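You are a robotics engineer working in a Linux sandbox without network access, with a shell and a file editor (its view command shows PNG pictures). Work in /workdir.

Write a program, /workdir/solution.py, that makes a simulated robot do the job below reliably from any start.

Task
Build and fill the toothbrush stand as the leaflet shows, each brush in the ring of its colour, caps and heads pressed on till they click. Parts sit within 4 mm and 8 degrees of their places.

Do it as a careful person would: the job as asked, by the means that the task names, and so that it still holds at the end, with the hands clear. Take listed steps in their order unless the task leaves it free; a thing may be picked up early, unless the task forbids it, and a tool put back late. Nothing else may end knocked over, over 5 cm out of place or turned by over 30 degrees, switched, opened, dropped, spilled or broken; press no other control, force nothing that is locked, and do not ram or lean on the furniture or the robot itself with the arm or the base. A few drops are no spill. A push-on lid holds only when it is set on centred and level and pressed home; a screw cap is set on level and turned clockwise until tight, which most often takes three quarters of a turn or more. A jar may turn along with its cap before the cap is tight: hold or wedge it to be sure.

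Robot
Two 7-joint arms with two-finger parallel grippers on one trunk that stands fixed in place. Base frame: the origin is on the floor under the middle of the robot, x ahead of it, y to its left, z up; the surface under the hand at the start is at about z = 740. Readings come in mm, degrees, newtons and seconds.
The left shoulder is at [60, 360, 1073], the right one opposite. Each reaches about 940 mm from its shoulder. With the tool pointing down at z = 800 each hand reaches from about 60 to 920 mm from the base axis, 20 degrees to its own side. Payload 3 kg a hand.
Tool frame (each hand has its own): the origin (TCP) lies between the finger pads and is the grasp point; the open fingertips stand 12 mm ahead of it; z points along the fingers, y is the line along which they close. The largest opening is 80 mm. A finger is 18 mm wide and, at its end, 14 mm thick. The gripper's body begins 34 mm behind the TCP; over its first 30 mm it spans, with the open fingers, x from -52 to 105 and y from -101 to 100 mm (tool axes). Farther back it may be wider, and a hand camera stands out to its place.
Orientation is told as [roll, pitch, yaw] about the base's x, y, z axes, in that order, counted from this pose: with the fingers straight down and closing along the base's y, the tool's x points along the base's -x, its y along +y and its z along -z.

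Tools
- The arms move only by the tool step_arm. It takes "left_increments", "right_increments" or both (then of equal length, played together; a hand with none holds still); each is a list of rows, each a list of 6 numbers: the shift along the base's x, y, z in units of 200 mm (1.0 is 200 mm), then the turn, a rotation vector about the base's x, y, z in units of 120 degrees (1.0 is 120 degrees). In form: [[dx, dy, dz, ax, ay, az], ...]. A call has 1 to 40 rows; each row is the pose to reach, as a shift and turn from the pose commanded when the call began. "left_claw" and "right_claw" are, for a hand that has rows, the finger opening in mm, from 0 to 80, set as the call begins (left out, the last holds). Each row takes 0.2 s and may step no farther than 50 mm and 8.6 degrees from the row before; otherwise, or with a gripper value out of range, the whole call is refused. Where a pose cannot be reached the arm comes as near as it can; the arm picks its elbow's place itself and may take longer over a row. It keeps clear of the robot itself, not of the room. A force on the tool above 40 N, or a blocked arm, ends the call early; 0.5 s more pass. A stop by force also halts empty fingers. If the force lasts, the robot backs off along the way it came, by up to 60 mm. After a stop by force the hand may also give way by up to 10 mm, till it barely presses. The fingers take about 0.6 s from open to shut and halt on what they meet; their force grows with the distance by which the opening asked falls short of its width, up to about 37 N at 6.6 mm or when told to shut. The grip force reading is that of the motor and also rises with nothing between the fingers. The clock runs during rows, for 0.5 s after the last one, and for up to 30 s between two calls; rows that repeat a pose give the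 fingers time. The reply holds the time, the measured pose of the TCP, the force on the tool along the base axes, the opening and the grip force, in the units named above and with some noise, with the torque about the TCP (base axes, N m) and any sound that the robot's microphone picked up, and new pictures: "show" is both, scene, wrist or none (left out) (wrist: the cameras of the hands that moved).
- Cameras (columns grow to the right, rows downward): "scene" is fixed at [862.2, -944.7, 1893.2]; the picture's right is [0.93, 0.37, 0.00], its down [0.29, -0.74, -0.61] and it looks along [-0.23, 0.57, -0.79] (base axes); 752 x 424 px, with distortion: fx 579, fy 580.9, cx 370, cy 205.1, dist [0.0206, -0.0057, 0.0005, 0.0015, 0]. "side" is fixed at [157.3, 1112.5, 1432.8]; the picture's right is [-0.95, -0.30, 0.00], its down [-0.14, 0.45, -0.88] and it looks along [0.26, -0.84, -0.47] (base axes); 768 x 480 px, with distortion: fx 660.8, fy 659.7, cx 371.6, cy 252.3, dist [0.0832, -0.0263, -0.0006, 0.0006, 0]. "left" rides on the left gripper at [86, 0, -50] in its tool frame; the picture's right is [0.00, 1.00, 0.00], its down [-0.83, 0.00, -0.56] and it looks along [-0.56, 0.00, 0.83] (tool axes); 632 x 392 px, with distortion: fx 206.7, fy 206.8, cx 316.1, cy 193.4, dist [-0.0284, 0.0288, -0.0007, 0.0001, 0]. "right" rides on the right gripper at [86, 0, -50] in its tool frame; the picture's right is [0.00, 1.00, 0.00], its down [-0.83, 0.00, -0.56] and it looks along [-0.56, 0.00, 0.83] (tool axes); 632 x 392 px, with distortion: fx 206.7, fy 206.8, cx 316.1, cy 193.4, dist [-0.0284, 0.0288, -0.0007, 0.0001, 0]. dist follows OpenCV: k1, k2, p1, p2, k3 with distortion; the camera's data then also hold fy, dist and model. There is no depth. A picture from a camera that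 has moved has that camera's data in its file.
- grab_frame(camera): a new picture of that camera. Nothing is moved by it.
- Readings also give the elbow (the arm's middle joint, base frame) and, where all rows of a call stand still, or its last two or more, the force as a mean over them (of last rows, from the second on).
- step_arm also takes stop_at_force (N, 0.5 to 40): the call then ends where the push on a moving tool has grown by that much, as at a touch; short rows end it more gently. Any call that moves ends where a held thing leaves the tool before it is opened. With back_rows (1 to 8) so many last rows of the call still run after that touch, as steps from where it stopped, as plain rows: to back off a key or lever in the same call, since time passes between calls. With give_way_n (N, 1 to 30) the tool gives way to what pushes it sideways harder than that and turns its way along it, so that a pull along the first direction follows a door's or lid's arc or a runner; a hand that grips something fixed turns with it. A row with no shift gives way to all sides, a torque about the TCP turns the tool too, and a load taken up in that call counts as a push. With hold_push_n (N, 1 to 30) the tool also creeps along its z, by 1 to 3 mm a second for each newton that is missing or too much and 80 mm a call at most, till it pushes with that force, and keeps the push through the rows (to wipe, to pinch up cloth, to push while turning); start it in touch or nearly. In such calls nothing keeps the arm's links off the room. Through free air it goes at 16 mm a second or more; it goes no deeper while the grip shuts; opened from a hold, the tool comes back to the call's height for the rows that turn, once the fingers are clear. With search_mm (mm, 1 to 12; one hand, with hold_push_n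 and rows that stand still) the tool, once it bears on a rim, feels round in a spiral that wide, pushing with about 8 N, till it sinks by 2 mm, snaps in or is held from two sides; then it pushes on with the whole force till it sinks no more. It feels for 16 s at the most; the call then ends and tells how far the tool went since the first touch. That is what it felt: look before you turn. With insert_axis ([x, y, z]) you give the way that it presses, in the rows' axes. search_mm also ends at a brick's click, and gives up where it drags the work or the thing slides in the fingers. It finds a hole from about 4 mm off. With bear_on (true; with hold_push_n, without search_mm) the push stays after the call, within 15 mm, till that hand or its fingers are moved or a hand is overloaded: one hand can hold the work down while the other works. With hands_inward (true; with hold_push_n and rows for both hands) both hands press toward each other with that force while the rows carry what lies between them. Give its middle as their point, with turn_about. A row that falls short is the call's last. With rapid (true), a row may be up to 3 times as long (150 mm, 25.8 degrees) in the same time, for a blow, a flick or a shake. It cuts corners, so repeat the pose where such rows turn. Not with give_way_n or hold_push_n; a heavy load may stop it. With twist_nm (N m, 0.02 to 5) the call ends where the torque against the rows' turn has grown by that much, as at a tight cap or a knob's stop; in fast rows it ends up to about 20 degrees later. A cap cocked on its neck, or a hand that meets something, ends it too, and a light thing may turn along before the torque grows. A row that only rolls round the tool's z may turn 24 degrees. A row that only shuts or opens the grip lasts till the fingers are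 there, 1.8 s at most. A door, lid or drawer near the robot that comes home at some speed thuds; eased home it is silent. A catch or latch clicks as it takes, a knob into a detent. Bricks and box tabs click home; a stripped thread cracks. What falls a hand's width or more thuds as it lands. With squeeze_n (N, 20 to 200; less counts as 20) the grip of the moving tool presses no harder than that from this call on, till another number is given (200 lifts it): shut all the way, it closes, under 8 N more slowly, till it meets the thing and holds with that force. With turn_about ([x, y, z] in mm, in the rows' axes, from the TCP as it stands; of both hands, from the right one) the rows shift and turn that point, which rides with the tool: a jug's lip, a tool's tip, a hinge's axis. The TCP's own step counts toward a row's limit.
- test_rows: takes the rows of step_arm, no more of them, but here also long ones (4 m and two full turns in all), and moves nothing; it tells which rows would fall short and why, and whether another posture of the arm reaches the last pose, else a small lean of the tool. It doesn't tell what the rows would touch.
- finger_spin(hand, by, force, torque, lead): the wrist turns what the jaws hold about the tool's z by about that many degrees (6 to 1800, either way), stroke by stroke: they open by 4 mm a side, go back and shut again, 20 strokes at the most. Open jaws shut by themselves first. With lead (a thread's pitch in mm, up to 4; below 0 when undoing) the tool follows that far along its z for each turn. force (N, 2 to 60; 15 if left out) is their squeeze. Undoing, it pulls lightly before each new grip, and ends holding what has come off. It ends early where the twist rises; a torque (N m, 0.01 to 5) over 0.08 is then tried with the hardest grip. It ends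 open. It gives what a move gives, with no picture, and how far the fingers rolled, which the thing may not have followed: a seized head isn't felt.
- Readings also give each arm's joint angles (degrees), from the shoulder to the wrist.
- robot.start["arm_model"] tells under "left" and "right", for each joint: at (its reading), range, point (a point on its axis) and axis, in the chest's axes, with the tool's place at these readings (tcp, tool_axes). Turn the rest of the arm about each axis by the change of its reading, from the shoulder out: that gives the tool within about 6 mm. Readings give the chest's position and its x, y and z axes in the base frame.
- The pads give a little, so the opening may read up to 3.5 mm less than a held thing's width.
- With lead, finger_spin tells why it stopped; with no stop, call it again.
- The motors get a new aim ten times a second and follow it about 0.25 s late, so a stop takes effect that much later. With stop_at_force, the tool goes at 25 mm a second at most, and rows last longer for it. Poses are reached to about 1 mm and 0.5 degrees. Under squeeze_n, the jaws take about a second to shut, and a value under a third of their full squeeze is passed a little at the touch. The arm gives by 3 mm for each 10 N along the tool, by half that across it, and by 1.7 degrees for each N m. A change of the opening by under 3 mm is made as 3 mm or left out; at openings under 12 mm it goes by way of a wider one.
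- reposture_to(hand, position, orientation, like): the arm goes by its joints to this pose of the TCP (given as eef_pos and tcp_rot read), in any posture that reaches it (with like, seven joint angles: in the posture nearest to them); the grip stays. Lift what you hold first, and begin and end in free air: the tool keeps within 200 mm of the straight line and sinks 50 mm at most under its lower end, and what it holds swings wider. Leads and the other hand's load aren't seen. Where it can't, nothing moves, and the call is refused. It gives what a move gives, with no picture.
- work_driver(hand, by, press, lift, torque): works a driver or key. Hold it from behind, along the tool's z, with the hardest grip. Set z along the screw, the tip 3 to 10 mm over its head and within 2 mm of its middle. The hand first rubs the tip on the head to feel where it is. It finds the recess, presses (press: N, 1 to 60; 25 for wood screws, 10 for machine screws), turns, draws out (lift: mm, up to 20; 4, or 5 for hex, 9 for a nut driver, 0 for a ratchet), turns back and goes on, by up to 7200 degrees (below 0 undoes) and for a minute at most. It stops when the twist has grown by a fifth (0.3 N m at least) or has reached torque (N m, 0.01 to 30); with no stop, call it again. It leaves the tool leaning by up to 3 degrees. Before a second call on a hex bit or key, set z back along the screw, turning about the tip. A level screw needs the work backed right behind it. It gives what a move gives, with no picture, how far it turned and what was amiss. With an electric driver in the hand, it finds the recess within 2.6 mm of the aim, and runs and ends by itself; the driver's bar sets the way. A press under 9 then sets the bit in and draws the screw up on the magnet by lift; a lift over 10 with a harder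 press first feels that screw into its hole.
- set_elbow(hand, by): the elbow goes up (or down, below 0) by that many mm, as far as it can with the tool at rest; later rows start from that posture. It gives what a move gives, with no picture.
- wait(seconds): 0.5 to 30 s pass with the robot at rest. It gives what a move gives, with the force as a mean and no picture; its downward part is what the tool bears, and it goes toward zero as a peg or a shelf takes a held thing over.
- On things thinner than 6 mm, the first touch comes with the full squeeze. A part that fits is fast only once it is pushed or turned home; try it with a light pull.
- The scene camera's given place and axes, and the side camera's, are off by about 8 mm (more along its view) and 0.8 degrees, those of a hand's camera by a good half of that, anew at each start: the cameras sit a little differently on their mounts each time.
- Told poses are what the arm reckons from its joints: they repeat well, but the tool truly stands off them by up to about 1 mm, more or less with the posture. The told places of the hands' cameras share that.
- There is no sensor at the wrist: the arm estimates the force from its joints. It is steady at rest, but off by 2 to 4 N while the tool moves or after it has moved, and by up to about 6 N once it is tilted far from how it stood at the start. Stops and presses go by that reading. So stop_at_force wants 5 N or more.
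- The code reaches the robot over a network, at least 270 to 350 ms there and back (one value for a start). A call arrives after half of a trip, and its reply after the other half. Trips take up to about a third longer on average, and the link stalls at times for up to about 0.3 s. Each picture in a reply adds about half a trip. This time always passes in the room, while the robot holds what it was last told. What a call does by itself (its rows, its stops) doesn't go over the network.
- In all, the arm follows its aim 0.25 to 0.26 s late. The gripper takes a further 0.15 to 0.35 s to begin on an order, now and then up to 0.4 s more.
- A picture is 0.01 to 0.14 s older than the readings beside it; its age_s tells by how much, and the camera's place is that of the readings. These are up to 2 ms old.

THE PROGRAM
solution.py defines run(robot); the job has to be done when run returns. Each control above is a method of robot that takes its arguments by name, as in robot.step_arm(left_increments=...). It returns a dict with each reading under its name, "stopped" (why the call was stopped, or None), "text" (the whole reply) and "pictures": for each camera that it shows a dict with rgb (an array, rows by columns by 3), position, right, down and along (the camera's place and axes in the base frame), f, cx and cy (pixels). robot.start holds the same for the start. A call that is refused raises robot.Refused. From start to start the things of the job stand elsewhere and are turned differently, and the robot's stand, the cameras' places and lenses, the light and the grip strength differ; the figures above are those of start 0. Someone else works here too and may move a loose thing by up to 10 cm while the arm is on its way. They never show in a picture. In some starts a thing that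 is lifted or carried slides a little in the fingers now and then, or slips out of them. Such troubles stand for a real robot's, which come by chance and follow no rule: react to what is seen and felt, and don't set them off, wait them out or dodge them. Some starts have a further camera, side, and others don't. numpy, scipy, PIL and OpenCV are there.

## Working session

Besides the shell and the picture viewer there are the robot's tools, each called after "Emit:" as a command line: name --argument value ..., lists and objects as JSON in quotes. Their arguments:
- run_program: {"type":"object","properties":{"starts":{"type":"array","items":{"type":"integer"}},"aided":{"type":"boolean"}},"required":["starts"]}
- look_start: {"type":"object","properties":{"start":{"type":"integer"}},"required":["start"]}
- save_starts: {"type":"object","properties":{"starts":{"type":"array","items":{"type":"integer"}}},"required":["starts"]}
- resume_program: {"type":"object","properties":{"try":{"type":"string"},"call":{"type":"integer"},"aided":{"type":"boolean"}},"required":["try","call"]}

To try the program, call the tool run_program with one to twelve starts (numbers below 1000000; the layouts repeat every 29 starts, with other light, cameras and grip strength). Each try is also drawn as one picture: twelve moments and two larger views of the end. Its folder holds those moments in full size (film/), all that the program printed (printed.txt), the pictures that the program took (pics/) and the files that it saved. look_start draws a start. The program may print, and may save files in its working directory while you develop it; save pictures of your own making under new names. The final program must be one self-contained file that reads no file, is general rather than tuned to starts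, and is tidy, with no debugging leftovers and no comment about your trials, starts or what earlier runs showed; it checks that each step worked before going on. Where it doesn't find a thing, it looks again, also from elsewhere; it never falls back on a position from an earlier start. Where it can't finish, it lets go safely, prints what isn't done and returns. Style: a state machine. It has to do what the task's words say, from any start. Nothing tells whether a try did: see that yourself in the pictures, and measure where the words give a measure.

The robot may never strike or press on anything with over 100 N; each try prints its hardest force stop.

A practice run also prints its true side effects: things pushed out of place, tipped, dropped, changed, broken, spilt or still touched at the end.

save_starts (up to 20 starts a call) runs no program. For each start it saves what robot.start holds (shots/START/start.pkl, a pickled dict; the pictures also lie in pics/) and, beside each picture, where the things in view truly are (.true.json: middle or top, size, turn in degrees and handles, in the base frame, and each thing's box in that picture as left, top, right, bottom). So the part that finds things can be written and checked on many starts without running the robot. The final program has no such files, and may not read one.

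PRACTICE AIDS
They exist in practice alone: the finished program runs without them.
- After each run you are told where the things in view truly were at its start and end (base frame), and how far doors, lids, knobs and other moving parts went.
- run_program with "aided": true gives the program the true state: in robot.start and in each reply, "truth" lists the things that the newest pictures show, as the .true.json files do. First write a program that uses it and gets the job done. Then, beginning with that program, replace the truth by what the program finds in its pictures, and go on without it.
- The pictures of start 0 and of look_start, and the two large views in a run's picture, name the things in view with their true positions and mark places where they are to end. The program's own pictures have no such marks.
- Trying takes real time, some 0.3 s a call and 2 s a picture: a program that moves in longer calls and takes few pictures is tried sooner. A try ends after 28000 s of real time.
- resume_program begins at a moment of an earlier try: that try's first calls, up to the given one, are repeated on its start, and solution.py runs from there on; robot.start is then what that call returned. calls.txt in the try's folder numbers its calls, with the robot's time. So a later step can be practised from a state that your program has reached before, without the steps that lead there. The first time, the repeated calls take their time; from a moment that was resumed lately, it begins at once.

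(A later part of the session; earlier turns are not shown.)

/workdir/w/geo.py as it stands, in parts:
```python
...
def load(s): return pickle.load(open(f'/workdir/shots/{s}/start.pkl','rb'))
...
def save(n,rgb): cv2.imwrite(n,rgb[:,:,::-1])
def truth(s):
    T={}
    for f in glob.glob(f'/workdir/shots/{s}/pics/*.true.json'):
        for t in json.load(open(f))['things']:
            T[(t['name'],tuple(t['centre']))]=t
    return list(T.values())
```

```bash
cd /workdir/w; cat p/40_arm.py; cat p/50_plan.py; cat t10.py
```

```text
# --------------------------------------------------------------------------------- arms

FINGERS_DOWN = np.diag([-1.0, 1.0, -1.0])
FINGER_TIP, FINGER_HALF_WIDTH = 12.4, 9.0
CAMERA_PLACE, CAMERA_WAY = np.array([86.0, 0.0, -50.0]), np.array([-0.56, 0.0, 0.83])
WRIST_BACK, WRIST_OFFSET, WRIST_REACH = 207.0, 88.0, 719.0


class Slipped(Exception):
    """The held part has left the fingers."""


class Blocked(Exception):
    """The arm did not get where it was sent."""


def stance(yaw, tilt=0.0, skew=0.0):
    """The tool's axes: heading yaw, tilted about its closing line (camera up) and skewed across it."""
    return turn('z', yaw) @ turn('y', tilt) @ turn('x', skew) @ FINGERS_DOWN


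def heading(tool):
    return np.degrees(np.arctan2(-tool.R[0, 1], tool.R[1, 1]))


@functools.cache
def hand_body():
    return Thing('hand', Pose(), solids=[
        box(-50, -34, 23, 101, 'grey'), box(-100, -50, 31, 101, 'grey'), box(-82, -46, 11, 16, 'dark', -41),
        box(-12, 12, 12, 12, 'dark', 97, z=-67, R=turn('y', -34)), box(-30, 30, 6, 6, 'dark', 58, z=-84, R=turn('y', 67)),
        box(-113, -100, 45, 45, 'grey'), rod(-310, -113, 90, 90, 'grey')])


@functools.cache
def hand_fingers(opening):
    half = opening / 2
    return Thing('fingers', Pose(), solids=[solid for side in (-1, 1) for solid in (
        box(-7, FINGER_TIP, FINGER_HALF_WIDTH, 7, 'dark', y=side * (half + 7)),
        box(-10, 10, FINGER_HALF_WIDTH, 3.6, 'grey', y=side * (half + 16.7), z=-14.5, R=turn('x', side * 34)),
        box(-34, -22, 10, 7.5, 'grey', y=side * (half + 18.7)))])


def hand_gaps(tool, opening, things):
    """How far the hand's body and its fingers stay from the things and the table."""
    gaps = []
    for piece in (hand_body(), hand_fingers(round(opening))):
        piece.pose = tool
        gaps.append(min(piece.clearance(things), piece.points[:, 2].min() - TABLE))
    return gaps


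class Arm:
    def __init__(self, robot, name):
        self.robot, self.name, self.side = robot, name, 1 if name == 'left' else -1
        joints = robot.start['arm_model'][name]
        chest = Pose(robot.start['chest position'], np.transpose(robot.start['chest axes']))
        self.shoulder, self.roll_range = chest.apply(joints['point'][1]), joints['range'][6]
        self.lens, self.part, self.in_hand, self.held_width = Lens(), None, None, 0.0
        self.read(robot.start)
        self.aim = self.pose

    def read(self, reply):
        angles = reply[f'{self.name}_tcp_rot']
        self.pose = Pose(reply[f'{self.name}_eef_pos'], turn('xyz', angles) @ FINGERS_DOWN)
        self.opening, self.stopped = reply[f'{self.name}_width'], reply.get('stopped')
        if self.part:
            self.part.pose = self.pose * self.in_hand

    def hold(self, part):
        self.part, self.in_hand, self.held_width = part, self.pose.inverse() * part.pose, self.opening

    def roll(self, tool):
        """The last joint's angle at that pose, and the tool's heading counted on from it."""
        out = tool.p - WRIST_BACK * tool.R[:, 2] - self.shoulder
        bearing, middle = np.degrees(np.arctan2(out[1], out[0])), np.mean(self.roll_range)
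        roll = wrap(heading(tool) - bearing - middle) + middle
        return roll, bearing + roll

    def strain(self, tool):
        """A cost for how near a pose, and the way up from it, come to the arm's limits."""
        spare = np.inf
        for lift in (0, 120):
            out = tool.p + lift * UP - WRIST_BACK * tool.R[:, 2] - self.shoulder
            along = out @ tool.R[:, 2]
            spare = min(spare, WRIST_REACH - np.hypot(length(out - along * tool.R[:, 2]) - WRIST_OFFSET, along))
        roll = self.roll(tool)[0]
        roll_spare, inner = min(roll - self.roll_range[0], self.roll_range[1] - roll), length(out[:2])
        if spare < 5 or roll_spare < 9 or inner < 215:
            return np.inf
        return max(0, 45 - spare) / 12 + max(0, 25 - roll_spare) / 10 + max(0, 320 - inner) / 30

    def between(self, start, goal, step, angle):
        """Poses from start to goal, turning the way that the last joint allows."""
        swing = self.roll(goal)[1] - self.roll(start)[1]
        if abs(wrap(swing)) < 8:
            swing = wrap(swing)
        rest = to_vector(turn('z', -swing) @ goal.R @ start.R.T)
        count = max(1, int(np.ceil(max(length(goal.p - start.p) / step, np.hypot(swing, length(rest)) / angle))))
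        return [Pose(start.p + share * (goal.p - start.p), turn('z', share * swing) @ from_vector(share * rest) @ start.R)
                for share in np.arange(1, count + 1) / count]

    def through(self, goals, step, angle):
        return [self.between(start, goal, step, angle) for start, goal in zip([self.pose] + goals, goals)]

    def rows(self, poses):
        return [[*map(float, (pose.p - self.pose.p) / 200), *map(float, to_vector(pose.R @ self.pose.R.T) / 120)]
                for pose in poses]

    def can_follow(self, goals):
        """Asks the robot whether the tool can go through these poses in turn."""
        poses = sum(self.through(goals, 400, 60), [])
        try:
            reply = self.robot.test_rows(**{f'{self.name}_increments': self.rows(poses)})
        except self.robot.Refused:
            return True
        return not any('fall short' in key and value for key, value in reply.items())

    def call(self, poses, look=False, claw=None, **options):
        """One call of step_arm. Gives its reply, with a View under 'view' if asked to look."""
        if claw is not None:
            options[f'{self.name}_claw'] = float(claw)
        reply = dict(self.robot.step_arm(**{f'{self.name}_increments': self.rows(poses)}, **options,
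                                         show='wrist' if look else 'none'))
        self.read(reply)
        self.aim = self.pose if self.stopped else poses[-1]
        if self.part and (self.opening < 0.5 * self.held_width or 'left the tool' in (self.stopped or '')):
            self.part = None
            raise Slipped
        if look:
            reply['view'] = View(reply['pictures'][self.name], self.pose, self.opening, self.lens)
        return reply

    def move(self, *goals, step=None, look=False, claw=None):
        """Goes through free air by way of these poses. Gives a View from the last if asked."""
        legs = self.through(list(goals), step or (32 if self.part else 46), 7.8)
        poses = [pose for leg in legs for pose in leg + leg[-1:]][:None if look else -1]
        while poses:
            turned = np.cumsum([length(to_vector(b.R @ a.R.T)) for a, b in zip([self.pose] + poses, poses)])
            count = min(40, int((turned < 170).sum()))
            reply = self.call(poses[:count], look and count >= len(poses), claw)
            if self.stopped or length(self.pose.p - self.aim.p) > 12:
                self.aim = self.pose
                raise Blocked
            poses = self.between(self.pose, poses[count], 46, 7.8) + poses[count + 1:] if poses[count:] else []
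            claw = None
        return reply.get('view')

    def feel(self, goal, force, step):
        """Goes towards a pose in short steps and stops at a touch. Gives the sounds heard."""
        heard = ''
        while True:
            poses = self.between(self.pose, goal, step, 2.0)
            heard += str(self.call(poses[:40], stop_at_force=force).get('heard') or '')
            if self.stopped or len(poses) <= 40 or length(self.pose.p - self.aim.p) > 4:
                return heard

    def unload(self):
        """Takes back whatever push is left after a touch."""
        if length(self.aim.p - self.pose.p) > 1.0:
            self.call([self.pose.shifted(self.pose.p - self.aim.p)])
            self.aim = self.pose

    def grip(self, opening, squeeze=200, look=False):
        if opening > self.opening:
            self.part = None
        return self.call([self.pose] * 2, look, opening, squeeze_n=squeeze).get('view')

    def look(self):
        return self.call([self.pose], look=True)['view']

    def route(self, goal, things, opening=None):
        """Up, across and down to a pose: as low as keeps the hand and its load clear of the things."""
        others = [thing for thing in things if thing is not self.part]
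        opening, best = max(self.opening, opening or 0), (-np.inf, None)
        for pull, height in itertools.product((0, 120), np.arange(min(self.pose.p[2], goal.p[2]), 1130, 20)):
            start, end = (pose.raised(max(0, height - pose.p[2])) for pose in (self.pose, goal))
            way = [start] + [pose.shifted((-pull, 0, 0)) for pose in (start, end) if pull] + [end]
            least = np.inf
            for tool in (tool for a, b in zip(way, way[1:]) for tool in [a] + self.between(a, b, 25, 12)):
                least = min(least, *hand_gaps(tool, opening, others), self.load_gap(tool, others))
                if least < best[0]:
                    break
            if least > best[0]:
                best = least, way + [goal]
            if least > 20:
                break
        way = [self.pose] + best[1]
        return [b for a, b in zip(way, way[1:]) if b is goal or length(b.p - a.p) + length(to_vector(b.R @ a.R.T)) > 1]

    def load_gap(self, tool, things):
        if not self.part:
            return np.inf
        pose, self.part.pose = self.part.pose, tool * self.in_hand
        gap = min(self.part.clearance(things), self.part.points[:, 2].min() - TABLE)
        self.part.pose = pose
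        return gap

    @property
    def home(self):
        return Pose((360, self.side * 680, 1090), stance(self.side * 20))

    def viewpoints(self, point, distance, things):
        """Free poses from which the camera has a point in the middle of its picture, the easiest first."""
        found = []
        for yaw, tilt in itertools.product(range(-180, 180, 20), (20, 5, -12)):
            axes = stance(yaw, tilt)
            tool = Pose(point - axes @ (CAMERA_PLACE + distance * CAMERA_WAY), axes)
            cost = self.strain(tool) + abs(tilt - 20) / 30
            if cost < 4 and min(hand_gaps(tool, 80, things)) > 20:
                found.append((cost + abs(self.roll(tool)[1] - self.roll(self.pose)[1]) / 300, tool))
        return [tool for _, tool in sorted(found, key=lambda entry: entry[0])]


# ----------------------------------------------------------------------------- planning

Handling = collections.namedtuple('Handling', 'tip widths squeeze entry symmetry clicks')
ANY_WAY = range(-180, 180, 15)
# tip: the fingertips' height on the part; widths: the part's width for each heading of the tool
# on it; entry: how far over its seat it first meets its counterpart; symmetry: turns that look alike.
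HANDLING = {
    'board': Handling(40, {90: 10, -90: 10, 0: 44, 180: 44}, 200, 10, (0, 180), False),
    'shelf': Handling(0, {0: 44, 180: 44}, 200, 20, (0,), False),
    'cap': Handling(3, dict.fromkeys(ANY_WAY, 20), 200, 10, ANY_WAY, True),
    'handle': Handling(86, {a: 26 for a in ANY_WAY if 45 <= abs(a) <= 135}, 200, 68, (0,), False),
    'head': Handling(24, {a: 12 for a in ANY_WAY if 45 <= abs(a) <= 135}, 200, 16, (0,), True),
    'timer': Handling(50, dict.fromkeys(ANY_WAY, 24), 20, 10, ANY_WAY, False),
    'dispenser': Handling(76, dict.fromkeys(ANY_WAY, 31), 200, 10, ANY_WAY, False),
    'cup': Handling(50, dict.fromkeys(ANY_WAY, 47), 20, 9, ANY_WAY, False)}
TILTS = (0, -7, 7, -14, 14, -21, 21, -28, 28, 35)


class Transfer:
    """One way to take a part to a seat: the arm, the tool's pose on the part and the part's turn there."""

    def __init__(self, arm, part, grasp, width, spin, cost):
        self.arm, self.part, self.grasp, self.width, self.spin, self.cost = arm, part, grasp, width, spin, cost
        self.opening = width + (12 if part.kind in ('handle', 'shelf') else 20)
        self.spot = None

    def seated(self, seat):
        return seat * Pose(R=turn('z', self.spin))


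def grasps(part):
    """The tool's possible poses on a standing part, each with the width there and a cost."""
    handling = HANDLING[part.kind]
    tip = max(handling.tip, TABLE + 2.8 - part.pose.p[2])
    skews = (0, -7, 7, -13, 13) if part.kind == 'shelf' else (0,)
    for (yaw, width), tilt, skew in itertools.product(handling.widths.items(), TILTS, skews):
        axes = stance(yaw, tilt, skew)
        height = tip + (FINGER_TIP, FINGER_HALF_WIDTH) @ np.abs(axes[2, [2, 0]])
        cost = abs(tilt) / 7 + max(0, -tilt) / 20 + (12 + abs(skew) / 2 if skew else 0)
        if part.kind == 'board' and width > 10:
            cost += 4
        if part.kind in ('handle', 'head'):
            cost += abs(yaw - 90) / 200 if yaw > 0 else 1.2
        yield Pose((0, 0, height), axes), width, cost


def crowding(tool, opening, things):
    """A cost for how near the hand comes to other things."""
    body, fingers = hand_gaps(tool, opening, things)
    return np.inf if body < 3 or fingers < 1.5 else max(0, 16 - body) / 4 + max(0, 7 - fingers) / 2


def transfers(arms, part, seat, spins, scene, limit=np.inf):
    """The ways to take a part to a seat, the best first."""
    others, queue, known = [thing for thing in scene if thing is not part], [], {}

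    def remembered(function, subject, tool, *more):
        key = (subject, *np.round(tool.p), *np.round(tool.R.ravel(), 2) + 0.0)
        if key not in known:
            known[key] = function(tool, *more)
        return known[key]

    seats = {spin: seat * Pose(R=turn('z', spin)) for spin in spins}
    for arm, (grasp, width, cost) in itertools.product(arms, grasps(part)):
        pick = part.pose * grasp
        cost += arm.strain(pick) + max(0, -arm.side * pick.p[1]) / 300
        for spin in spins if cost < limit else ():
            place = seats[spin] * grasp
            strain, swing = remembered(lambda tool: (arm.strain(tool), arm.roll(tool)[1]), arm, place)
            total = cost + strain + abs(swing - remembered(arm.roll, arm.name, pick)[1]) / 400 + abs(swing) / 900
            if total < limit:
                queue.append((total, len(queue), False, Transfer(arm, part, grasp, width, spin, total)))
    heapq.heapify(queue)
    while queue:
        _, number, checked, way = heapq.heappop(queue)
        if checked:
            yield way
            continue
        for tool in (part.pose * way.grasp, seats[way.spin] * way.grasp):
            if way.cost < limit:
                way.cost += remembered(crowding, way.opening, tool, way.opening, others)
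        if way.cost < limit:
            heapq.heappush(queue, (way.cost, number, True, way))


def free_spots(part, arms, scene, table, near):
    """Upright poses of a part on bare table with room round them, those in easy reach first."""
    others = [thing for thing in scene if thing is not part]
    low, high = table
    places = grid(np.arange(low[0] + 60, high[0] - 250, 30), np.arange(low[1] + 150, high[1] - 150, 30), [TABLE])
    column = np.min([thing.distance(places + UP * height) for thing in others for height in (5, 50)], 0)
    far = np.max([length((places - arm.shoulder)[:, :2]) for arm in arms], 0)
    close = np.min([length((places - arm.shoulder)[:, :2]) for arm in arms], 0)
    cost = np.maximum(0, 120 - column) / 15 + np.maximum(0, far - 680) / 25 + np.maximum(0, 380 - close) / 25 \
        + length((places - near)[:, :2]) / 250
    chosen = []
    for index in np.argsort(cost):
        if column[index] > 50 and all(length(places[index] - other) > 70 for other in chosen):
            chosen.append(places[index])
    return chosen[:10]


def stopovers(arms, part, seat, scene, table):
    """Ways to stand a part on the table so that it can be taken on to its seat from there."""
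    start, found = part.pose, []
    turns = range(-180, 180, 30) if len(HANDLING[part.kind].symmetry) < 3 else (0,)
    for place in free_spots(part, arms, scene, table, start.p):
        for yaw in turns:
            spot = part.pose = upright(*place, yaw)
            fits = part.clearance(scene) > 20 and (part.points[:, :2] > table[0] + 15).all()
            onward = fits and next(transfers(arms, part, seat, HANDLING[part.kind].symmetry, scene, 30), None)
            part.pose = start
            first = onward and next(transfers(arms, part, spot, ANY_WAY if len(turns) == 1 else (0,), scene, 30), None)
            if first:
                first.spot, first.cost = spot, first.cost + onward.cost + STOPOVER_COST
                found.append(first)
        if len(found) >= min(6, 2 * len(turns)):
            break
    return sorted(found, key=lambda way: way.cost)


STOPOVER_COST = 6
from dev import *
import geo
class R: pass
SE=[('board',None,-122,40,8),('board',None,122,40,8),('shelf',None,0,40,66),('cap',None,-122,40,76),('cap',None,122,40,76)]+[('handle',c,x,40,8) for c,x in RINGS.items()]+[('head',c,x,40,120) for c,x in RINGS.items()]+[('timer',None,28,-36,8),('dispenser',None,-28,-36,8),('cup',None,-96,-36,18),('cup',None,96,-36,18)]
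LF={(s%29):[d for d in pickle.load(open(f'det{s}.pkl','rb')) if d[0]=='leaflet'][0] for s in range(100,112)}
for s in map(int,sys.argv[1:]):
    r=R(); r.start=geo.load(s); arms=[Arm(r,'left'),Arm(r,'right')]; S=from_truth(geo.truth(s)); t0=time.time()
    if s in LF: S.append(Thing('leaflet',Pose(LF[s][2],LF[s][3])))
    base=[t for t in S if t.kind=='base'][0]; done=[]; line=''
    xs=min(t.pose.p[0] for t in S); table=(np.array([xs-50,-700]),np.array([xs+670,700]))
    for k,c,x,y,z in SE:
        seat=base.pose*Pose((x,y,z)); P=[t for t in S if t.kind==k and t not in done and c in(None,t.colour)]
        if not P: line+=' ?'; continue
        W=[w for w in (next(transfers(arms,p,seat,HANDLING[k].symmetry,S,30),None) for p in P) if w]
        w=min(W,key=lambda w:w.cost) if W else None; p=w.part if w else P[0]; tag=''
        if not w or w.cost>10:
            o=stopovers(arms,p,seat,S,table)
            if o and (not w or o[0].cost<w.cost): w=o[0]; tag='*'
        line+=f' {k[:3]}'+(f'{tag}{w.arm.name[0].upper()}{w.cost:.0f}'+(f'/{180-w.grasp.lean:.0f}' if w.grasp.lean<179 else '') if w else '!!!')
        p.pose=seat; done.append(p)
    print(s,line,round(time.time()-t0),flush=True)
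```

```bash
cd /workdir/w; cat exp_head.py; echo ------; cat ../solution.py | tail -n +55 | head -120; cat o1.txt o2.txt; cat geo.py; cat t7.py t4.py
```

```text
import numpy as np, cv2, pickle, time
from scipy.spatial.transform import Rotation as Rot
R0=np.diag([-1.,1,-1])
def rpy(r,p,y): return Rot.from_euler('xyz',[r,p,y],degrees=True).as_matrix()@R0
def Rz(a): return Rot.from_euler('z',a,degrees=True).as_matrix()
CAMP=np.array([86.,0,-50]); 
class X:
    def __init__(s,robot):
        s.r=robot; s.last=robot.start; s.n=0; s.D=[]
        s.cmd={h:s.meas(h) for h in('left','right')}
    def meas(s,h): return np.array(s.last[h+'_eef_pos'],float), rpy(*s.last[h+'_tcp_rot'])
    def go(s,h,p=None,R=None,claw=None,step=45,show='none',hold=0,tag=None,full=False,**kw):
        p0,Ra=s.cmd[h]; p=p0 if p is None else np.array(p,float); R=Ra if R is None else R
        rv=Rot.from_matrix(R@Ra.T).as_rotvec(degrees=True); d=p-p0
        n=int(max(1,np.ceil(np.linalg.norm(d)/step),np.ceil(np.linalg.norm(rv)/8.4)))
        rows=[list(np.r_[d*k/n/200,rv*k/n/120]) for k in range(1,n+1)]
        rows+=[rows[-1]]*hold
        a={h+'_increments':[[float(v) for v in r] for r in rows]}
        if claw is not None: a[h+'_claw']=claw
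        if tag and show=='none': show='wrist'
        s.last=r=s.r.step_arm(show=show,**a,**kw)
        s.cmd[h]=(p,R)
        m=s.meas(h); e=Rot.from_matrix(m[1]@R.T).as_rotvec(degrees=True)
        print(tag or 'go',h[0],np.round(p,1),'err',np.round(m[0]-p,2),np.round(e,2),'F',r[h+'_wrist_force'],'w',r[h+'_width'],r[h+'_grasp_force'],'t',r['t'],kw or '')
        ex={k:v for k,v in r.items() if not k.startswith(('left_','right_','chest')) and k not in('t','text','truth','pictures') and v is not None and 'joints allow' not in k and k!='stops so far' and not k.startswith('stopped in')}
        if ex: print('    ',ex)
        if full: print(r['text'])
        if r['stopped'] or np.linalg.norm(m[0]-p)>2.5 or np.linalg.norm(e)>1.2 or 'hold_push_n' in kw: s.cmd[h]=(m[0],R if np.linalg.norm(e)<1 else m[1])
        if tag: s.keep(tag,h,r['pictures'][h])
        return r
    def keep(s,tag,h,pic):
        r=s.last
        s.D.append(dict(tag=tag,hand=h,pic=pic,pos=r[h+'_eef_pos'],rot=r[h+'_tcp_rot'],q=r[h+'_joint angles'],w=r[h+'_width'],all={k:v for k,v in r.items() if k not in('pictures','text')}))
    def snap(s,c,tag):
        r=s.r.grab_frame(camera=c); s.keep(tag,c,r['pictures'][c]); return r
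    def dump(s): pickle.dump(s.D,open('D.pkl','wb'))
    def view(x,h,c,dist,yaw,pitch,tag,roll=0):
        R=Rz(yaw)@rpy(roll,pitch,0)
        al=R@np.array([-0.56,0,0.828])
        return x.go(h,np.array(c,float)-al*dist-R@CAMP,R,hold=1,tag=tag)
------
        c=[q for q in r['truth'] if q['name']==t['name']]
        return min(c,key=lambda q:np.linalg.norm(np.array(q['centre'][:2])-t['centre'][:2])) if c else None
    for t in sorted(T,key=lambda t:-t['centre'][1]):
        k='handle' if 'handle' in t['name'] else t['name']
        if k not in G: continue
        z,w=G[k]; c=np.array(t['centre']); h='left' if c[1]>0 else 'right'; s=1 if h=='left' else -1
        if np.hypot(c[0]-60,c[1]-360*s)>770 or c[0]>760: continue
        if h=='right' and x.cmd['left'][0][1]<500: x.go('left',[400,520,1050],rpy(0,0,0))
        yaw=t['yaw']+90 if k in('side board','handle') else (t['yaw'] if k=='brush shelf' else 0)
        if abs(yaw)>150: continue
        R=rpy(0,0,yaw)
        r=x.go(h,[c[0],c[1],980],R,claw=w,tag='pre'); q=now(t,r)
        if q is None: continue
        if np.linalg.norm(np.array(q['centre'])-c)>3:
            print('EVENT moved before',t['name'],c,q); c=np.array(q['centre']); t=q
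            if k in('side board','handle','brush shelf'): continue
            x.go(h,[c[0],c[1],980])
        x.go(h,[c[0],c[1],z+50]); r=x.go(h,[c[0],c[1],z],stop_at_force=10,tag='at'); q=now(t,r)
        if r['stopped'] or q is None or np.linalg.norm(np.array(q['centre'])-c)>3:
            print('EVENT at',t['name'],c,q,r['stopped']); x.go(h,[c[0],c[1],980]); continue
        x.go(h,claw=0,hold=4)
        lost=False
        for p in([c[0],c[1],1000],[c[0]*.5+250,s*60,1000],[c[0],c[1],1000],[c[0],c[1],z+25]):
            r=x.go(h,p,hold=1)
            if r['stopped'] or r[h+'_width']<3: lost=True; break
        if lost:
            print('EVENT lost',t['name'],r['text']); robot.wait(seconds=2); r=x.snap('scene','lost'); x.snap(h,'lost'); print('   ->',[q for q in r['truth'] if q['name']==t['name']])
            p=x.cmd[h][0]; x.go(h,[p[0],p[1],1000],claw=80); continue
        r=x.snap(h,'back'); q=now(t,r); d=np.array(q['centre'])-c-[0,0,25]
        if np.linalg.norm(d)>2.4 or q['tilt']>1: print('EVENT slid',t['name'],d,q)
        x.go(h,[c[0],c[1],z-2],step=4,stop_at_force=6); x.go(h,claw=w,hold=3); x.go(h,[c[0],c[1],980])
0  boaR3 boaL0 sheL1 capL6/14 capL4 hanR2 hanR3 hanR1 hanR1 heaR3 heaR2/7 heaR2/7 heaR2/7 timR4/14 disR1 cupR2/7 cupL1/7 7
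1  boaR2 boaL0 sheL3/14 capR4 capL4 hanR2 hanR2 hanR1 hanR1 heaR2 heaR2/7 heaR2/7 heaR2/7 timR3/14 disR1 cupR2/7 cupL1/7 6
2  boaL2 boaL0 sheL0 capL4 capR4 hanR2 hanR2 hanR1 hanR1 heaR2 heaR3/14 heaR1/7 heaR3/7 timR3/14 disR1 cupL1/7 cupL1/7 6
3  boaL2 boaL0 sheL0 capL4 capL4 hanR2 hanR3 hanR1 hanR1 heaR2 heaR2/7 heaR2/7 heaR2/7 timR3/14 disR1 cupL1/7 cupL1/7 6
4  boaR3 boaL4 sheL0 capR4 capL4 hanR2 hanR3 hanR1 hanR1 heaR2 heaR2/7 heaR3/14 heaR2/7 timR3/14 disR1 cupL2/7 cupL1/7 7
5  boaL2 boaL0 sheL0 capL4 capL4 hanR2 hanR3 hanR2 hanR5 heaR3 heaR2/7 heaR3 heaR7/7 timR3/14 disR1 cupR2/7 cupL2/7 6
6  boaR3 boaL0 sheL19/7 capR5 capL4 hanR2 hanR3 hanR1 hanR1 heaR2 heaR2/7 heaR4/14 heaR3/14 timR3/14 disR1 cupL1/7 cupL1/7 8
7  boaL6/35 boaR7/14 she!!! capL8/28 capR7/14 hanR12/28 hanR12/28 hanR5/21 hanR5/21 heaR11/28 heaR5/28 heaR5/28 heaR4/21 timR3/14 disR1 cupL2/7 cupR1/7 11
8  boaL2 boaL7/14 sheL5/14 capL4 capR5 hanR2 hanR2 hanR1 hanR1 heaR2 heaR1/7 heaR1/7 heaR1/7 timR3/7 disR1 cupL1/7 cupL1/7 6
9  boaL2 boaR1 sheL0 capL4 capL6/14 hanR2 hanR3 hanR1 hanR1 heaR2 heaR3/7 heaR1/7 heaR2/7 timR3/14 disR1 cupL1/7 cupR2/7 6
10  boaR2 boaR1 sheL1 capL5 capR6/7 hanR2 hanR2 hanR1 hanR1 heaR2 heaR1/7 heaR1/7 heaR1/7 timR3/14 disR1 cupL1/7 cupL1/7 6
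11  boaL2 boaL0 sheL0 capL4 capL5/7 hanR2 hanR3 hanR1 hanR1 heaR3 heaR2/7 heaR2/7 heaR2/7 timR3/14 disR1 cupR2/7 cupL2/7 7
12  boaL2 boaL1 sheL0 capL4 capL4 hanR2 hanR2 hanR1 hanR1 heaR2 heaR1/7 heaR1/7 heaR1/7 timR3/14 disR1 cupL1/7 cupL2/7 6
13  boaR9/7 boaL3/14 sheL0 capR6/7 capL4 hanR2 hanR3 hanR1 hanR1 heaR3 heaR2/7 heaR3/14 heaR2/7 timR3/14 disR1 cupL5 cupL1/7 8
14  boaL2 boaL0 sheL0 capL4 capL5 hanR2 hanR2 hanR1 hanR1 heaR2 heaR1/7 heaR1/7 heaR1/7 timR3/14 disR1 cupR1/7 cupL1/7 8
15  boaL2 boaR1 sheL8/21 capL4 capR6/7 hanR2 hanR2 hanR1 hanR1 heaR2 heaR1/7 heaR1/7 heaR1/7 timR3/14 disR1 cupL1/7 cupR2/7 6
16  boaL2 boaL0 sheL0 capL4 capR7/14 hanR2 hanR3 hanR1 hanR1 heaR2 heaR1/7 heaR1/7 heaR1/7 timR3/14 disR1 cupL1/7 cupL2 8
17  boaL2 boaL4/14 sheL0 capL4 capL7/14 hanR2 hanR2 hanR1 hanR1 heaR4 heaR2/7 heaR1 heaR1/7 timR3/14 disR1 cupL1/7 cupL1/7 6
18  boaL2 boaL0 sheL0 capL4 capL4 hanR2 hanR3 hanR1 hanR1 heaR2 heaR2/7 heaR2/7 heaR2/7 timR3/14 disR1 cupL2/7 cupL1/7 7
19  boaL5/14 boaR1 sheL23/13 capL7/14 capR6 hanR4 hanR2 hanR1 hanR1 heaR5/7 heaR2/7 heaR1/7 heaR1/7 timR3/14 disR1 cupL1/7 cupL3/7 7
20  boaL3 boaL0 sheL1 capL4 capL7/14 hanR2 hanR4 hanR2 hanR4 heaR3 heaR2/7 heaR2/7 heaR5 tim*R13 disR3 cupR2/7 cupL2 13
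21  boaL2 boaL4 sheL0 capL4 capL8/7 hanR6/7 hanR4 hanR1 hanR1 heaL5/7 heaR3/7 heaR2/7 heaR1/7 timR3/14 disL1 cupL1/7 cupL1/7 7
22  boaL2 boaL0 sheL0 capL4 capR9 hanR2 hanR2 hanR1 hanR1 heaR2 heaR1/7 heaR1/7 heaR1/7 timR3/14 disR1 cupL2/7 cupR2/7 8
23  boaL2 boaL0 sheL0 capL4 capL4 hanR2 hanR2 hanR1 hanR1 heaR3 heaR2/7 heaR1/7 heaR3 timR3/14 disR1 cupL1/7 cupL1/7 7
24  boaL2 boaL2 sheL1/7 capL6/7 cap!!! hanR2 hanR3 hanR1 hanR1 heaR2 heaR2/7 heaR3 heaR2 timR3/14 disR1 cupL1/7 cup*L8 17
25  boaL7/7 boaL0 sheL0 capL6/14 capL4 hanR2 hanR3 hanR1 hanR1 heaR3 heaR2/7 heaR3/7 heaR2/7 timR3/14 disR1 cupL2 cupL1/7 6
26  boaL2 boaL0 sheL0 capL4 capL4 hanR1 hanR2 hanR1 hanR1 heaR2 heaR1/7 heaR1/7 heaR1/7 timR3/14 disR1 cupL1/7 cupL1/7 6
27  boaL2 boaL3 sheL2 capL4 capL7/14 hanR2 hanR2 hanR1 hanR1 heaR2 heaR1/7 heaR1/7 heaR1/7 timR3/14 disR1 cupL1/7 cupL3/14 5
28  boaL2 boaL8/28 sheL1 capL6/14 capR7 hanR3 hanR4/7 hanR1 hanR2/7 heaR4/7 heaR3/7 heaR3/7 heaR1/7 timR3/14 disR1 cupL1/7 cupR2/7 7
import pickle, json, glob, numpy as np, cv2
def load(s): return pickle.load(open(f'/workdir/shots/{s}/start.pkl','rb'))
def K(p): return np.array([[p['f'],0,p['cx']],[0,p.get('fy',p['f']),p['cy']],[0,0,1.]])
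def Rc(p): return np.array([p['right'],p['down'],p['along']],float)
def proj(p,X):
    X=np.asarray(X,float); c=(X-np.array(p['position']))@Rc(p).T
    x=c[...,0]/c[...,2]; y=c[...,1]/c[...,2]; k1,k2,p1,p2,k3=p['dist']; r2=x*x+y*y
    d=1+k1*r2+k2*r2*r2+k3*r2**3
    xd=x*d+2*p1*x*y+p2*(r2+2*x*x); yd=y*d+p1*(r2+2*y*y)+2*p2*x*y
    return np.stack([p['f']*xd+p['cx'],p.get('fy',p['f'])*yd+p['cy']],-1)
def ray(p,uv):
    uv=np.asarray(uv,float).reshape(-1,1,2)
    n=cv2.undistortPointsIter(uv,K(p),np.array(p['dist'],float),None,None,(3,50,1e-9)).reshape(-1,2)
    d=np.c_[n,np.ones(len(n))]@Rc(p); return d/np.linalg.norm(d,axis=1,keepdims=True)
def onz(p,uv,z):
    d=ray(p,uv); o=np.array(p['position']); return o+d*((z-o[2])/d[:,2:3])
def tri(obs):
    A=np.zeros((3,3));b=np.zeros(3)
    for p,uv in obs:
        d=ray(p,uv)[0]; M=np.eye(3)-np.outer(d,d); A+=M; b+=M@np.array(p['position'])
    return np.linalg.solve(A,b)
def plane_view(p,o,ex,ey,w,h,res):
    u=(np.arange(int(w/res))+.5)*res; v=(np.arange(int(h/res))+.5)*res
    X=np.array(o)+u[None,:,None]*np.array(ex)+v[:,None,None]*np.array(ey)
    m=proj(p,X).astype(np.float32)
    return cv2.remap(p['rgb'],m[...,0],m[...,1],cv2.INTER_CUBIC)
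def save(n,rgb): cv2.imwrite(n,rgb[:,:,::-1])
def truth(s):
    T={}
    for f in glob.glob(f'/workdir/shots/{s}/pics/*.true.json'):
        for t in json.load(open(f))['things']:
            T[(t['name'],tuple(t['centre']))]=t
    return list(T.values())
from dev import *
MM=pickle.load(open('m100.pkl','rb')); ims=[]
for s in(101,103,110):
  D,T=run_data(s); S=from_truth(T); V=[mkview(d,MM[s]) for d in D if d['tag']=='survey']
  for k in('dispenser','timer'):
    t=[t for t in S if t.kind==k][0]
    for v in [v for v in V if v.shows(t.centre[None])[0]][:3]:
        u=v.project(t.centre).astype(int); sl=np.s_[max(0,u[1]-30):u[1]+30,max(0,u[0]-45):u[0]+45]; P=v.paints
        a=np.vstack([np.clip(v.image*1.3,0,255)[sl],(np.dstack([P[PAINT['white']],P[PAINT['teal']]+P[PAINT['yellow']],P[PAINT['table']]])*255)[sl]])
        ims.append(cv2.resize(np.clip(a,0,255).astype(np.uint8),None,fx=3,fy=3,interpolation=cv2.INTER_NEAREST))
save('a.png',tile(ims,6))
from dev import *
acc={k:[] for k in PAINTS}; out={}
for s in range(100,112):
    D,T=run_data(s); M={'left':np.zeros(6),'right':np.zeros(6)}
    V=[mkview(d,M) for d in D if d['tag']=='survey']; S=from_truth(T); P0=[t.pose for t in S]
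    adjust(V,{t:(1,1,.01,.01,.01,1) for t in S},S,(6,4,3,2,1.5,1.5),True); out[s]=M
    print(s,M['left'],M['right'],' '.join(f'{t.kind[:3]}{quality(V,t,S)[0]:.2f}' for t in S))
    for v in V:
        px=grid(np.arange(0,632),np.arange(0,392)); px=px[sample(v.usable,px)>.99]
        d,p,n,o=cast(S,v.eye,v.rays(px)); L=np.full((392,632),-1,np.float32); L[px[:,1],px[:,0]]=p*2+(n[:,2]>.7)
        k=np.ones((3,3)); ok=(cv2.erode(L,k)==cv2.dilate(L,k))&(L>=0)
        for name,i in PAINT.items():
            if name!='table': acc[name].append([np.median(v.image[ok&(L==2*i+u)],0) if (ok&(L==2*i+u)).sum()>8 else np.full(3,np.nan) for u in(0,1)])
pickle.dump(out,open('m100.pkl','wb'))
for k,a in acc.items():
    if a:
        a=np.array(a)
        for u in(0,1):
            b=a[:,u]; b=b[~np.isnan(b[:,0])]
            if len(b): c=np.array(chroma(b)).T; print(k,'side top'.split()[u],len(b),np.median(b,0).round(),'chroma',np.median(c,0),'lo',np.percentile(c,5,0),'hi',np.percentile(c,95,0))
```

View /workdir/start0/pics/000_scene.png

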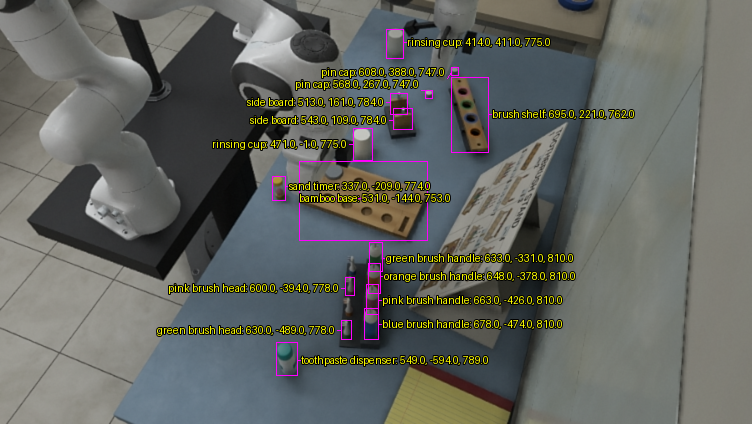

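```bash
cd /workdir/w; sed -n 40,54p ../solution.py; cat t3.py | sed -n 1,70p; ls ../runs; ls ../runs/008_start100 ../runs/008_start100/pics | head -30; head -12 ../runs/008_start100/calls.txt; df -h /workdir | tail -1; python3 - <<'E'
import geo,numpy as np
for s in range(0,29,2):
    r=geo.load(s); T=geo.truth(s); b=[t for t in T if 'base' in t['name']][0]
    print(s,r['left_eef_pos'],r['right_eef_pos'],r['left_tcp_rot'],b['centre'],b['yaw'],b['foot_top_z'])
E
```

```text
        return x.go(h,np.array(c,float)-al*dist-R@CAMP,R,hold=1,tag=tag)
def run(robot):
    x=X(robot)
    try: job(x,robot)
    finally: x.dump()
G={'side board':(794,35),'rinsing cup':(802,70),'pin cap':(755,40),'toothpaste dispenser':(828,50),'sand timer':(802,45),'handle':(844,40),'brush shelf':(768,70)}
def job(x,robot):
    r=robot.test_rows(left_increments=[[0,0,-0.5,0,0,0],[3,0,-0.5,0,0,0],[0,0,0,0,0,1.4]]); print('TEST',r)
    # survey pictures
    for h,s in(('left',1),('right',-1)):
        for p,yaw,pitch in(([480,s*130,1060],0,15),([520,s*420,1060],0,15),([640,s*330,1080],0,10)):
            x.go(h,p,Rz(yaw)@rpy(0,pitch,0),hold=1,tag='survey'); x.D[-1]['truth']=x.last['truth']
        x.go(h,[400,s*520,1050],rpy(0,0,0))
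    T=robot.start['truth']; print('T0',[(t['name'],t['centre']) for t in T])
    def now(t,r):
from dev import *
import geo
D=pickle.load(open('../runs/005_start8/D.pkl','rb'))
C=pickle.load(open('c8.pkl','rb')); S=from_truth(geo.truth(8))
V=[mkview(d,C) for d in D]
good=lambda: {t:STANDING for t in S if t.kind in('base','shelf','cup','cap','board','timer')}
F={
'holder':(lambda a,b,h:[box(0,h,a,b,'dark')],[55,34,17]),
'rack':(lambda a,y0,y1,h,yb,hb:[box(0,h,a,(y1-y0)/2,'dark',0,(y0+y1)/2),box(0,hb,a,(y1-yb)/2,'dark',0,(y1+yb)/2)],[100,-45,45,6,6,26]),
'rest':(lambda a,b,h:[box(0,h,a,b,'dark')]+[box(h,17,5,b,'dark',x) for x in(-52,52)],[115,25,5]),
'shelf':(lambda a,b,z0,z1,ro,ri,rp,xp:[box(z0,z1,a,b,'wood')]+[disc(z1,rp,'hole',x) for x in(-xp,xp)]+[disc(z1,ro,c,x) for c,x in RINGS.items()]+[disc(z1+.05,ri,'hole',x) for x in RINGS.values()],[136,22,0,10,19,13.7,4.6,122]),
'board':(lambda a,b,h,r,h2,r2,h3:[box(0,h,a,b,'wood'),rod(h,h2,r,r,'steel'),rod(h2,h3,r,r2,'steel')],[5,22,58,4,74,3,78]),
'cap':(lambda z0,h,r0,r1:[rod(z0,h,r0,r1,'white')],[0,14,10,10]),
'cup':(lambda z0,h,r0,r1:[rod(z0,h,r0,r1,'white')],[0,70,27,22]),
'timer':(lambda z0,z1,z2,z3,r,rg:[rod(z0,z1,r,r,'yellow'),rod(z1,z2,rg,rg,'glass'),rod(z2,z3,r,r,'yellow')],[0,13,55,68,12,11]),
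'dispenser':(lambda z1,z2,z3,z4,r,r2,r3:[rod(0,z1,r,r,'white'),rod(z1,z2,r,r,'teal'),rod(z2,z3,r,r,'white'),rod(z3,z4,r2,r3,'teal')],[22,38,78,98,15.4,15.2,14]),
'handle':(lambda r,z1,z2,r1,r2,z3,r3,rs,z4,zb,rb,yb:[rod(0,12,r,r,'white'),rod(12,z1,r,r,COL),rod(z1,z2,r1,r2,'white'),rod(z2,z3,r2,r3,'white'),rod(z3,z4,rs,rs,'steel'),rod(11,yb,rb,rb,'white',z=zb,R=TO_FRONT)],[12.9,92,102,12.7,11.5,112,8,2.1,128,81,5,13.5]),
'head':(lambda z0,r,z1,r1,z2,r2,r3,zd,rd,yd,yb,rb:[rod(z0,z1,r,r,COL),rod(z1,z2,r1,r2,'white'),rod(z2,54,r2,r3,'white'),rod(-yd,3,rd,rd,'white',z=zd,R=TO_FRONT),rod(3,yb,rb,rb,'white',z=zd,R=TO_FRONT)],[0,7.5,16,7.3,30,3.8,3,57.5,6.5,3,11,5.5]),
'base':(lambda a,b,z0,r1,r2,r3,sa,sb,rb,rb2,zb:[box(z0,18,a,b,'wood'),disc(18,r1,'hole',-28,-36),disc(18,r2,'hole',28,-36)]+[disc(18,r3,'hole',x,40) for x in RINGS.values()]+[box(18,18.05,sa,sb,'hole',x,40) for x in(-122,122)]+[rod(18,zb,rb,rb2,'grey',x,-36) for x in(-96,96)],[140,72,0,16,12.45,13.5,5.9,22.8,23,23,25]),
}
def build(t,f,x):
    global COL; COL=t.colour; t.solids=f(*x)
for k in('holder','rack','rest'):
    for t in S:
        if t.kind==k: build(t,*F[k])
adjust(V,good(),S,(4,3,2,1.5),True); print(C)
for k in sys.argv[1:]:
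    f,x=F[k]; x=np.array(x,float); Ts=[t for t in S if t.kind==k][:2]
    VS=[sorted([v for v in V if v.shows(t.centre[None])[0]],key=lambda v:length(v.eye-t.centre))[:9] for t in Ts]
    near=[[o for o in S if length(o.centre-t.centre)<o.radius+t.radius+20] for t in Ts]
    def cost(x,reach):
        c=[]
        for t,vs,sc in zip(Ts,VS,near):
            build(t,f,x)
            for v in vs:
                e=Edges(v,t,sc)
                if len(e.points):
                    fo,g,_,_=e.measure(reach); c.append(np.where(fo,np.log1p((g/.4)**2),np.log1p((reach/.4)**2)))
        return np.concatenate(c).mean()
    for st,reach in((2,6),(1,4),(.5,3),(.25,2),(.12,2)):
        for t,vs in zip(Ts,VS): build(t,f,x); adjust(vs,{t:STANDING},S,(reach,2))
        b=cost(x,reach)
        for i in range(len(x)):
            for s in(st,-st):
                n=0
                while n<4:
                    y=x.copy(); y[i]+=s
                    try: c=cost(y,reach)
                    except Exception: break
                    if c<b-1e-3: x,b=y,c; n+=1
                    else: break
                if n: break
    for t in Ts: build(t,f,x)
    print(k,dict(zip(f.__code__.co_varnames,np.round(x,2).tolist())),round(b,2),[ (t.pose.p,round(t.pose.yaw,1)) for t in Ts],flush=True)
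003_start0
005_start8
006_start8
007_start8
008_start100
008_start101
008_start102
008_start103
008_start104
008_start105
008_start106
008_start107
008_start108
008_start109
008_start110
008_start111
../runs/008_start100:
D.pkl
calls.txt
film
film.png
pics
printed.txt
solution.py

../runs/008_start100/pics:
000_left.json
000_left.png
000_right.json
000_right.png
000_scene.json
000_scene.png
000_side.json
000_side.png
002_left.json
002_left.png
003_left.json
003_left.png
005_left.json
005_left.png
007_right.json
007_right.png
009_right.json
009_right.png
010_right.json
010_right.png
1 0.2 s test_rows
2 2.4 s step_arm
3 5.0 s step_arm
4 7.3 s step_arm
5 9.8 s step_arm
6 11.5 s step_arm
7 14.2 s step_arm
8 16.2 s step_arm
9 19.4 s step_arm
10 21.5 s step_arm
11 23.2 s step_arm
12 26.0 s step_arm
/dev/vda        252G  2.3G   79G   3% /
0 [641.4, 113.0, 1004.4] [530.2, -327.2, 1057.2] [0.0, 0.1, 0.0] [531.0, -144.0, 753.0] 178.0 [740.0, 767.0]
2 [406.2, 60.3, 1063.9] [485.2, -452.3, 1024.9] [0.0, 0.0, 0.1] [446.0, -136.0, 753.0] -103.0 [740.0, 767.0]
4 [573.5, 121.2, 987.9] [502.9, -283.9, 985.9] [0.0, 0.0, 0.1] [556.0, -119.0, 753.0] -176.0 [740.0, 767.0]
6 [669.3, 197.5, 1051.1] [545.0, -274.8, 1019.8] [0.0, 0.1, 0.2] [615.0, -74.0, 753.0] -161.0 [740.0, 767.0]
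8 [529.8, 215.1, 1031.1] [586.2, -214.5, 1084.4] [0.0, -0.1, 0.0] [627.0, -29.0, 753.0] -79.0 [740.0, 767.0]
10 [654.3, 111.4, 1052.6] [291.1, -710.6, 991.5] [0.0, 0.0, 0.1] [548.0, -186.0, 753.0] -131.0 [740.0, 767.0]
12 [554.8, 356.6, 1006.8] [502.9, -197.9, 1084.9] [-0.1, 0.0, 0.0] [514.0, 63.0, 753.0] -90.0 [740.0, 767.0]
14 [587.5, 187.1, 1050.2] [463.5, -315.6, 998.0] [0.0, 0.0, 0.1] [509.0, -2.0, 753.0] -95.0 [740.0, 767.0]
16 [575.2, 201.7, 1029.7] [599.1, -356.2, 1030.9] [0.0, 0.1, 0.0] [487.0, 18.0, 753.0] -4.0 [740.0, 767.0]
18 [518.8, 300.8, 1070.7] [494.3, -164.9, 1084.1] [0.0, 0.0, 0.1] [574.0, 8.0, 753.0] 171.0 [740.0, 767.0]
20 [625.2, 235.5, 1064.5] [474.1, -303.8, 1020.8] [0.0, 0.0, 0.1] [724.0, 8.0, 753.0] 80.0 [740.0, 767.0]
22 [561.6, 296.1, 1012.7] [574.0, -266.1, 989.9] [0.0, 0.0, 0.0] [418.0, -14.0, 753.0] -90.0 [740.0, 767.0]
24 [592.7, 232.8, 1042.5] [550.4, -292.4, 990.3] [0.0, 0.0, 0.0] [630.0, -47.0, 753.0] 2.0 [740.0, 767.0]
26 [443.8, 270.9, 997.9] [633.7, -211.6, 1059.2] [0.0, -0.1, 0.0] [517.0, 24.0, 753.0] -94.0 [740.0, 767.0]
28 [632.0, 254.0, 986.7] [341.9, -671.3, 985.6] [0.0, 0.0, 0.1] [683.0, -32.0, 753.0] -83.0 [740.0, 767.0]
```

```bash
cd /workdir/w; cat t6.py; python3 - <<'E'
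import geo,numpy as np,cv2
ims=[geo.load(s)['pictures']['scene']['rgb'] for s in (10,28,7,24,19,20)]
h=min(i.shape[0] for i in ims); w=min(i.shape[1] for i in ims)
ims=[cv2.resize(i,(752,424)) for i in ims]
geo.save('a.png',np.vstack([np.hstack(ims[i:i+2]) for i in (0,2,4)]))
E
```

```text
from dev import *
MM=pickle.load(open('m100.pkl','rb'))
for s in map(int,sys.argv[1:]):
    D,T=run_data(s); M=MM[s]
    V=[mkview(d,M) for d in D if d['tag']=='survey']; ST=from_truth(T); line=''; done=set()
    for g in groups_at_start():
        w=assembly(g[0].kind,g)
        if w.kind in done or w.kind=='leaflet': continue
        done.add(w.kind)
        yaws=[0] if all(x.is_round for x in w.solids) else spaced(0,360,min(12.0,np.degrees(7/w.radius)))
        c=candidates(V,w,(200,-800),(1100,800),4.,yaws,40)
        for t in [t for t in ST if t.kind==w.kind]:
            r=[i for i,p in enumerate(c) if length((t.pose.p-p.p)[:2])<12]
            w.pose=t.pose; sc=[o for o in ST if length((o.centre-w.centre)[:2])>w.radius*.9]
            adjust(V,{w:STANDING},sc)
            line+=f' {w.kind[:4]} {r[:1]} {quality(V,w,sc)[0]:.2f}/{coverage(V,w,sc):.2f}'
    print(s,line,flush=True)
```

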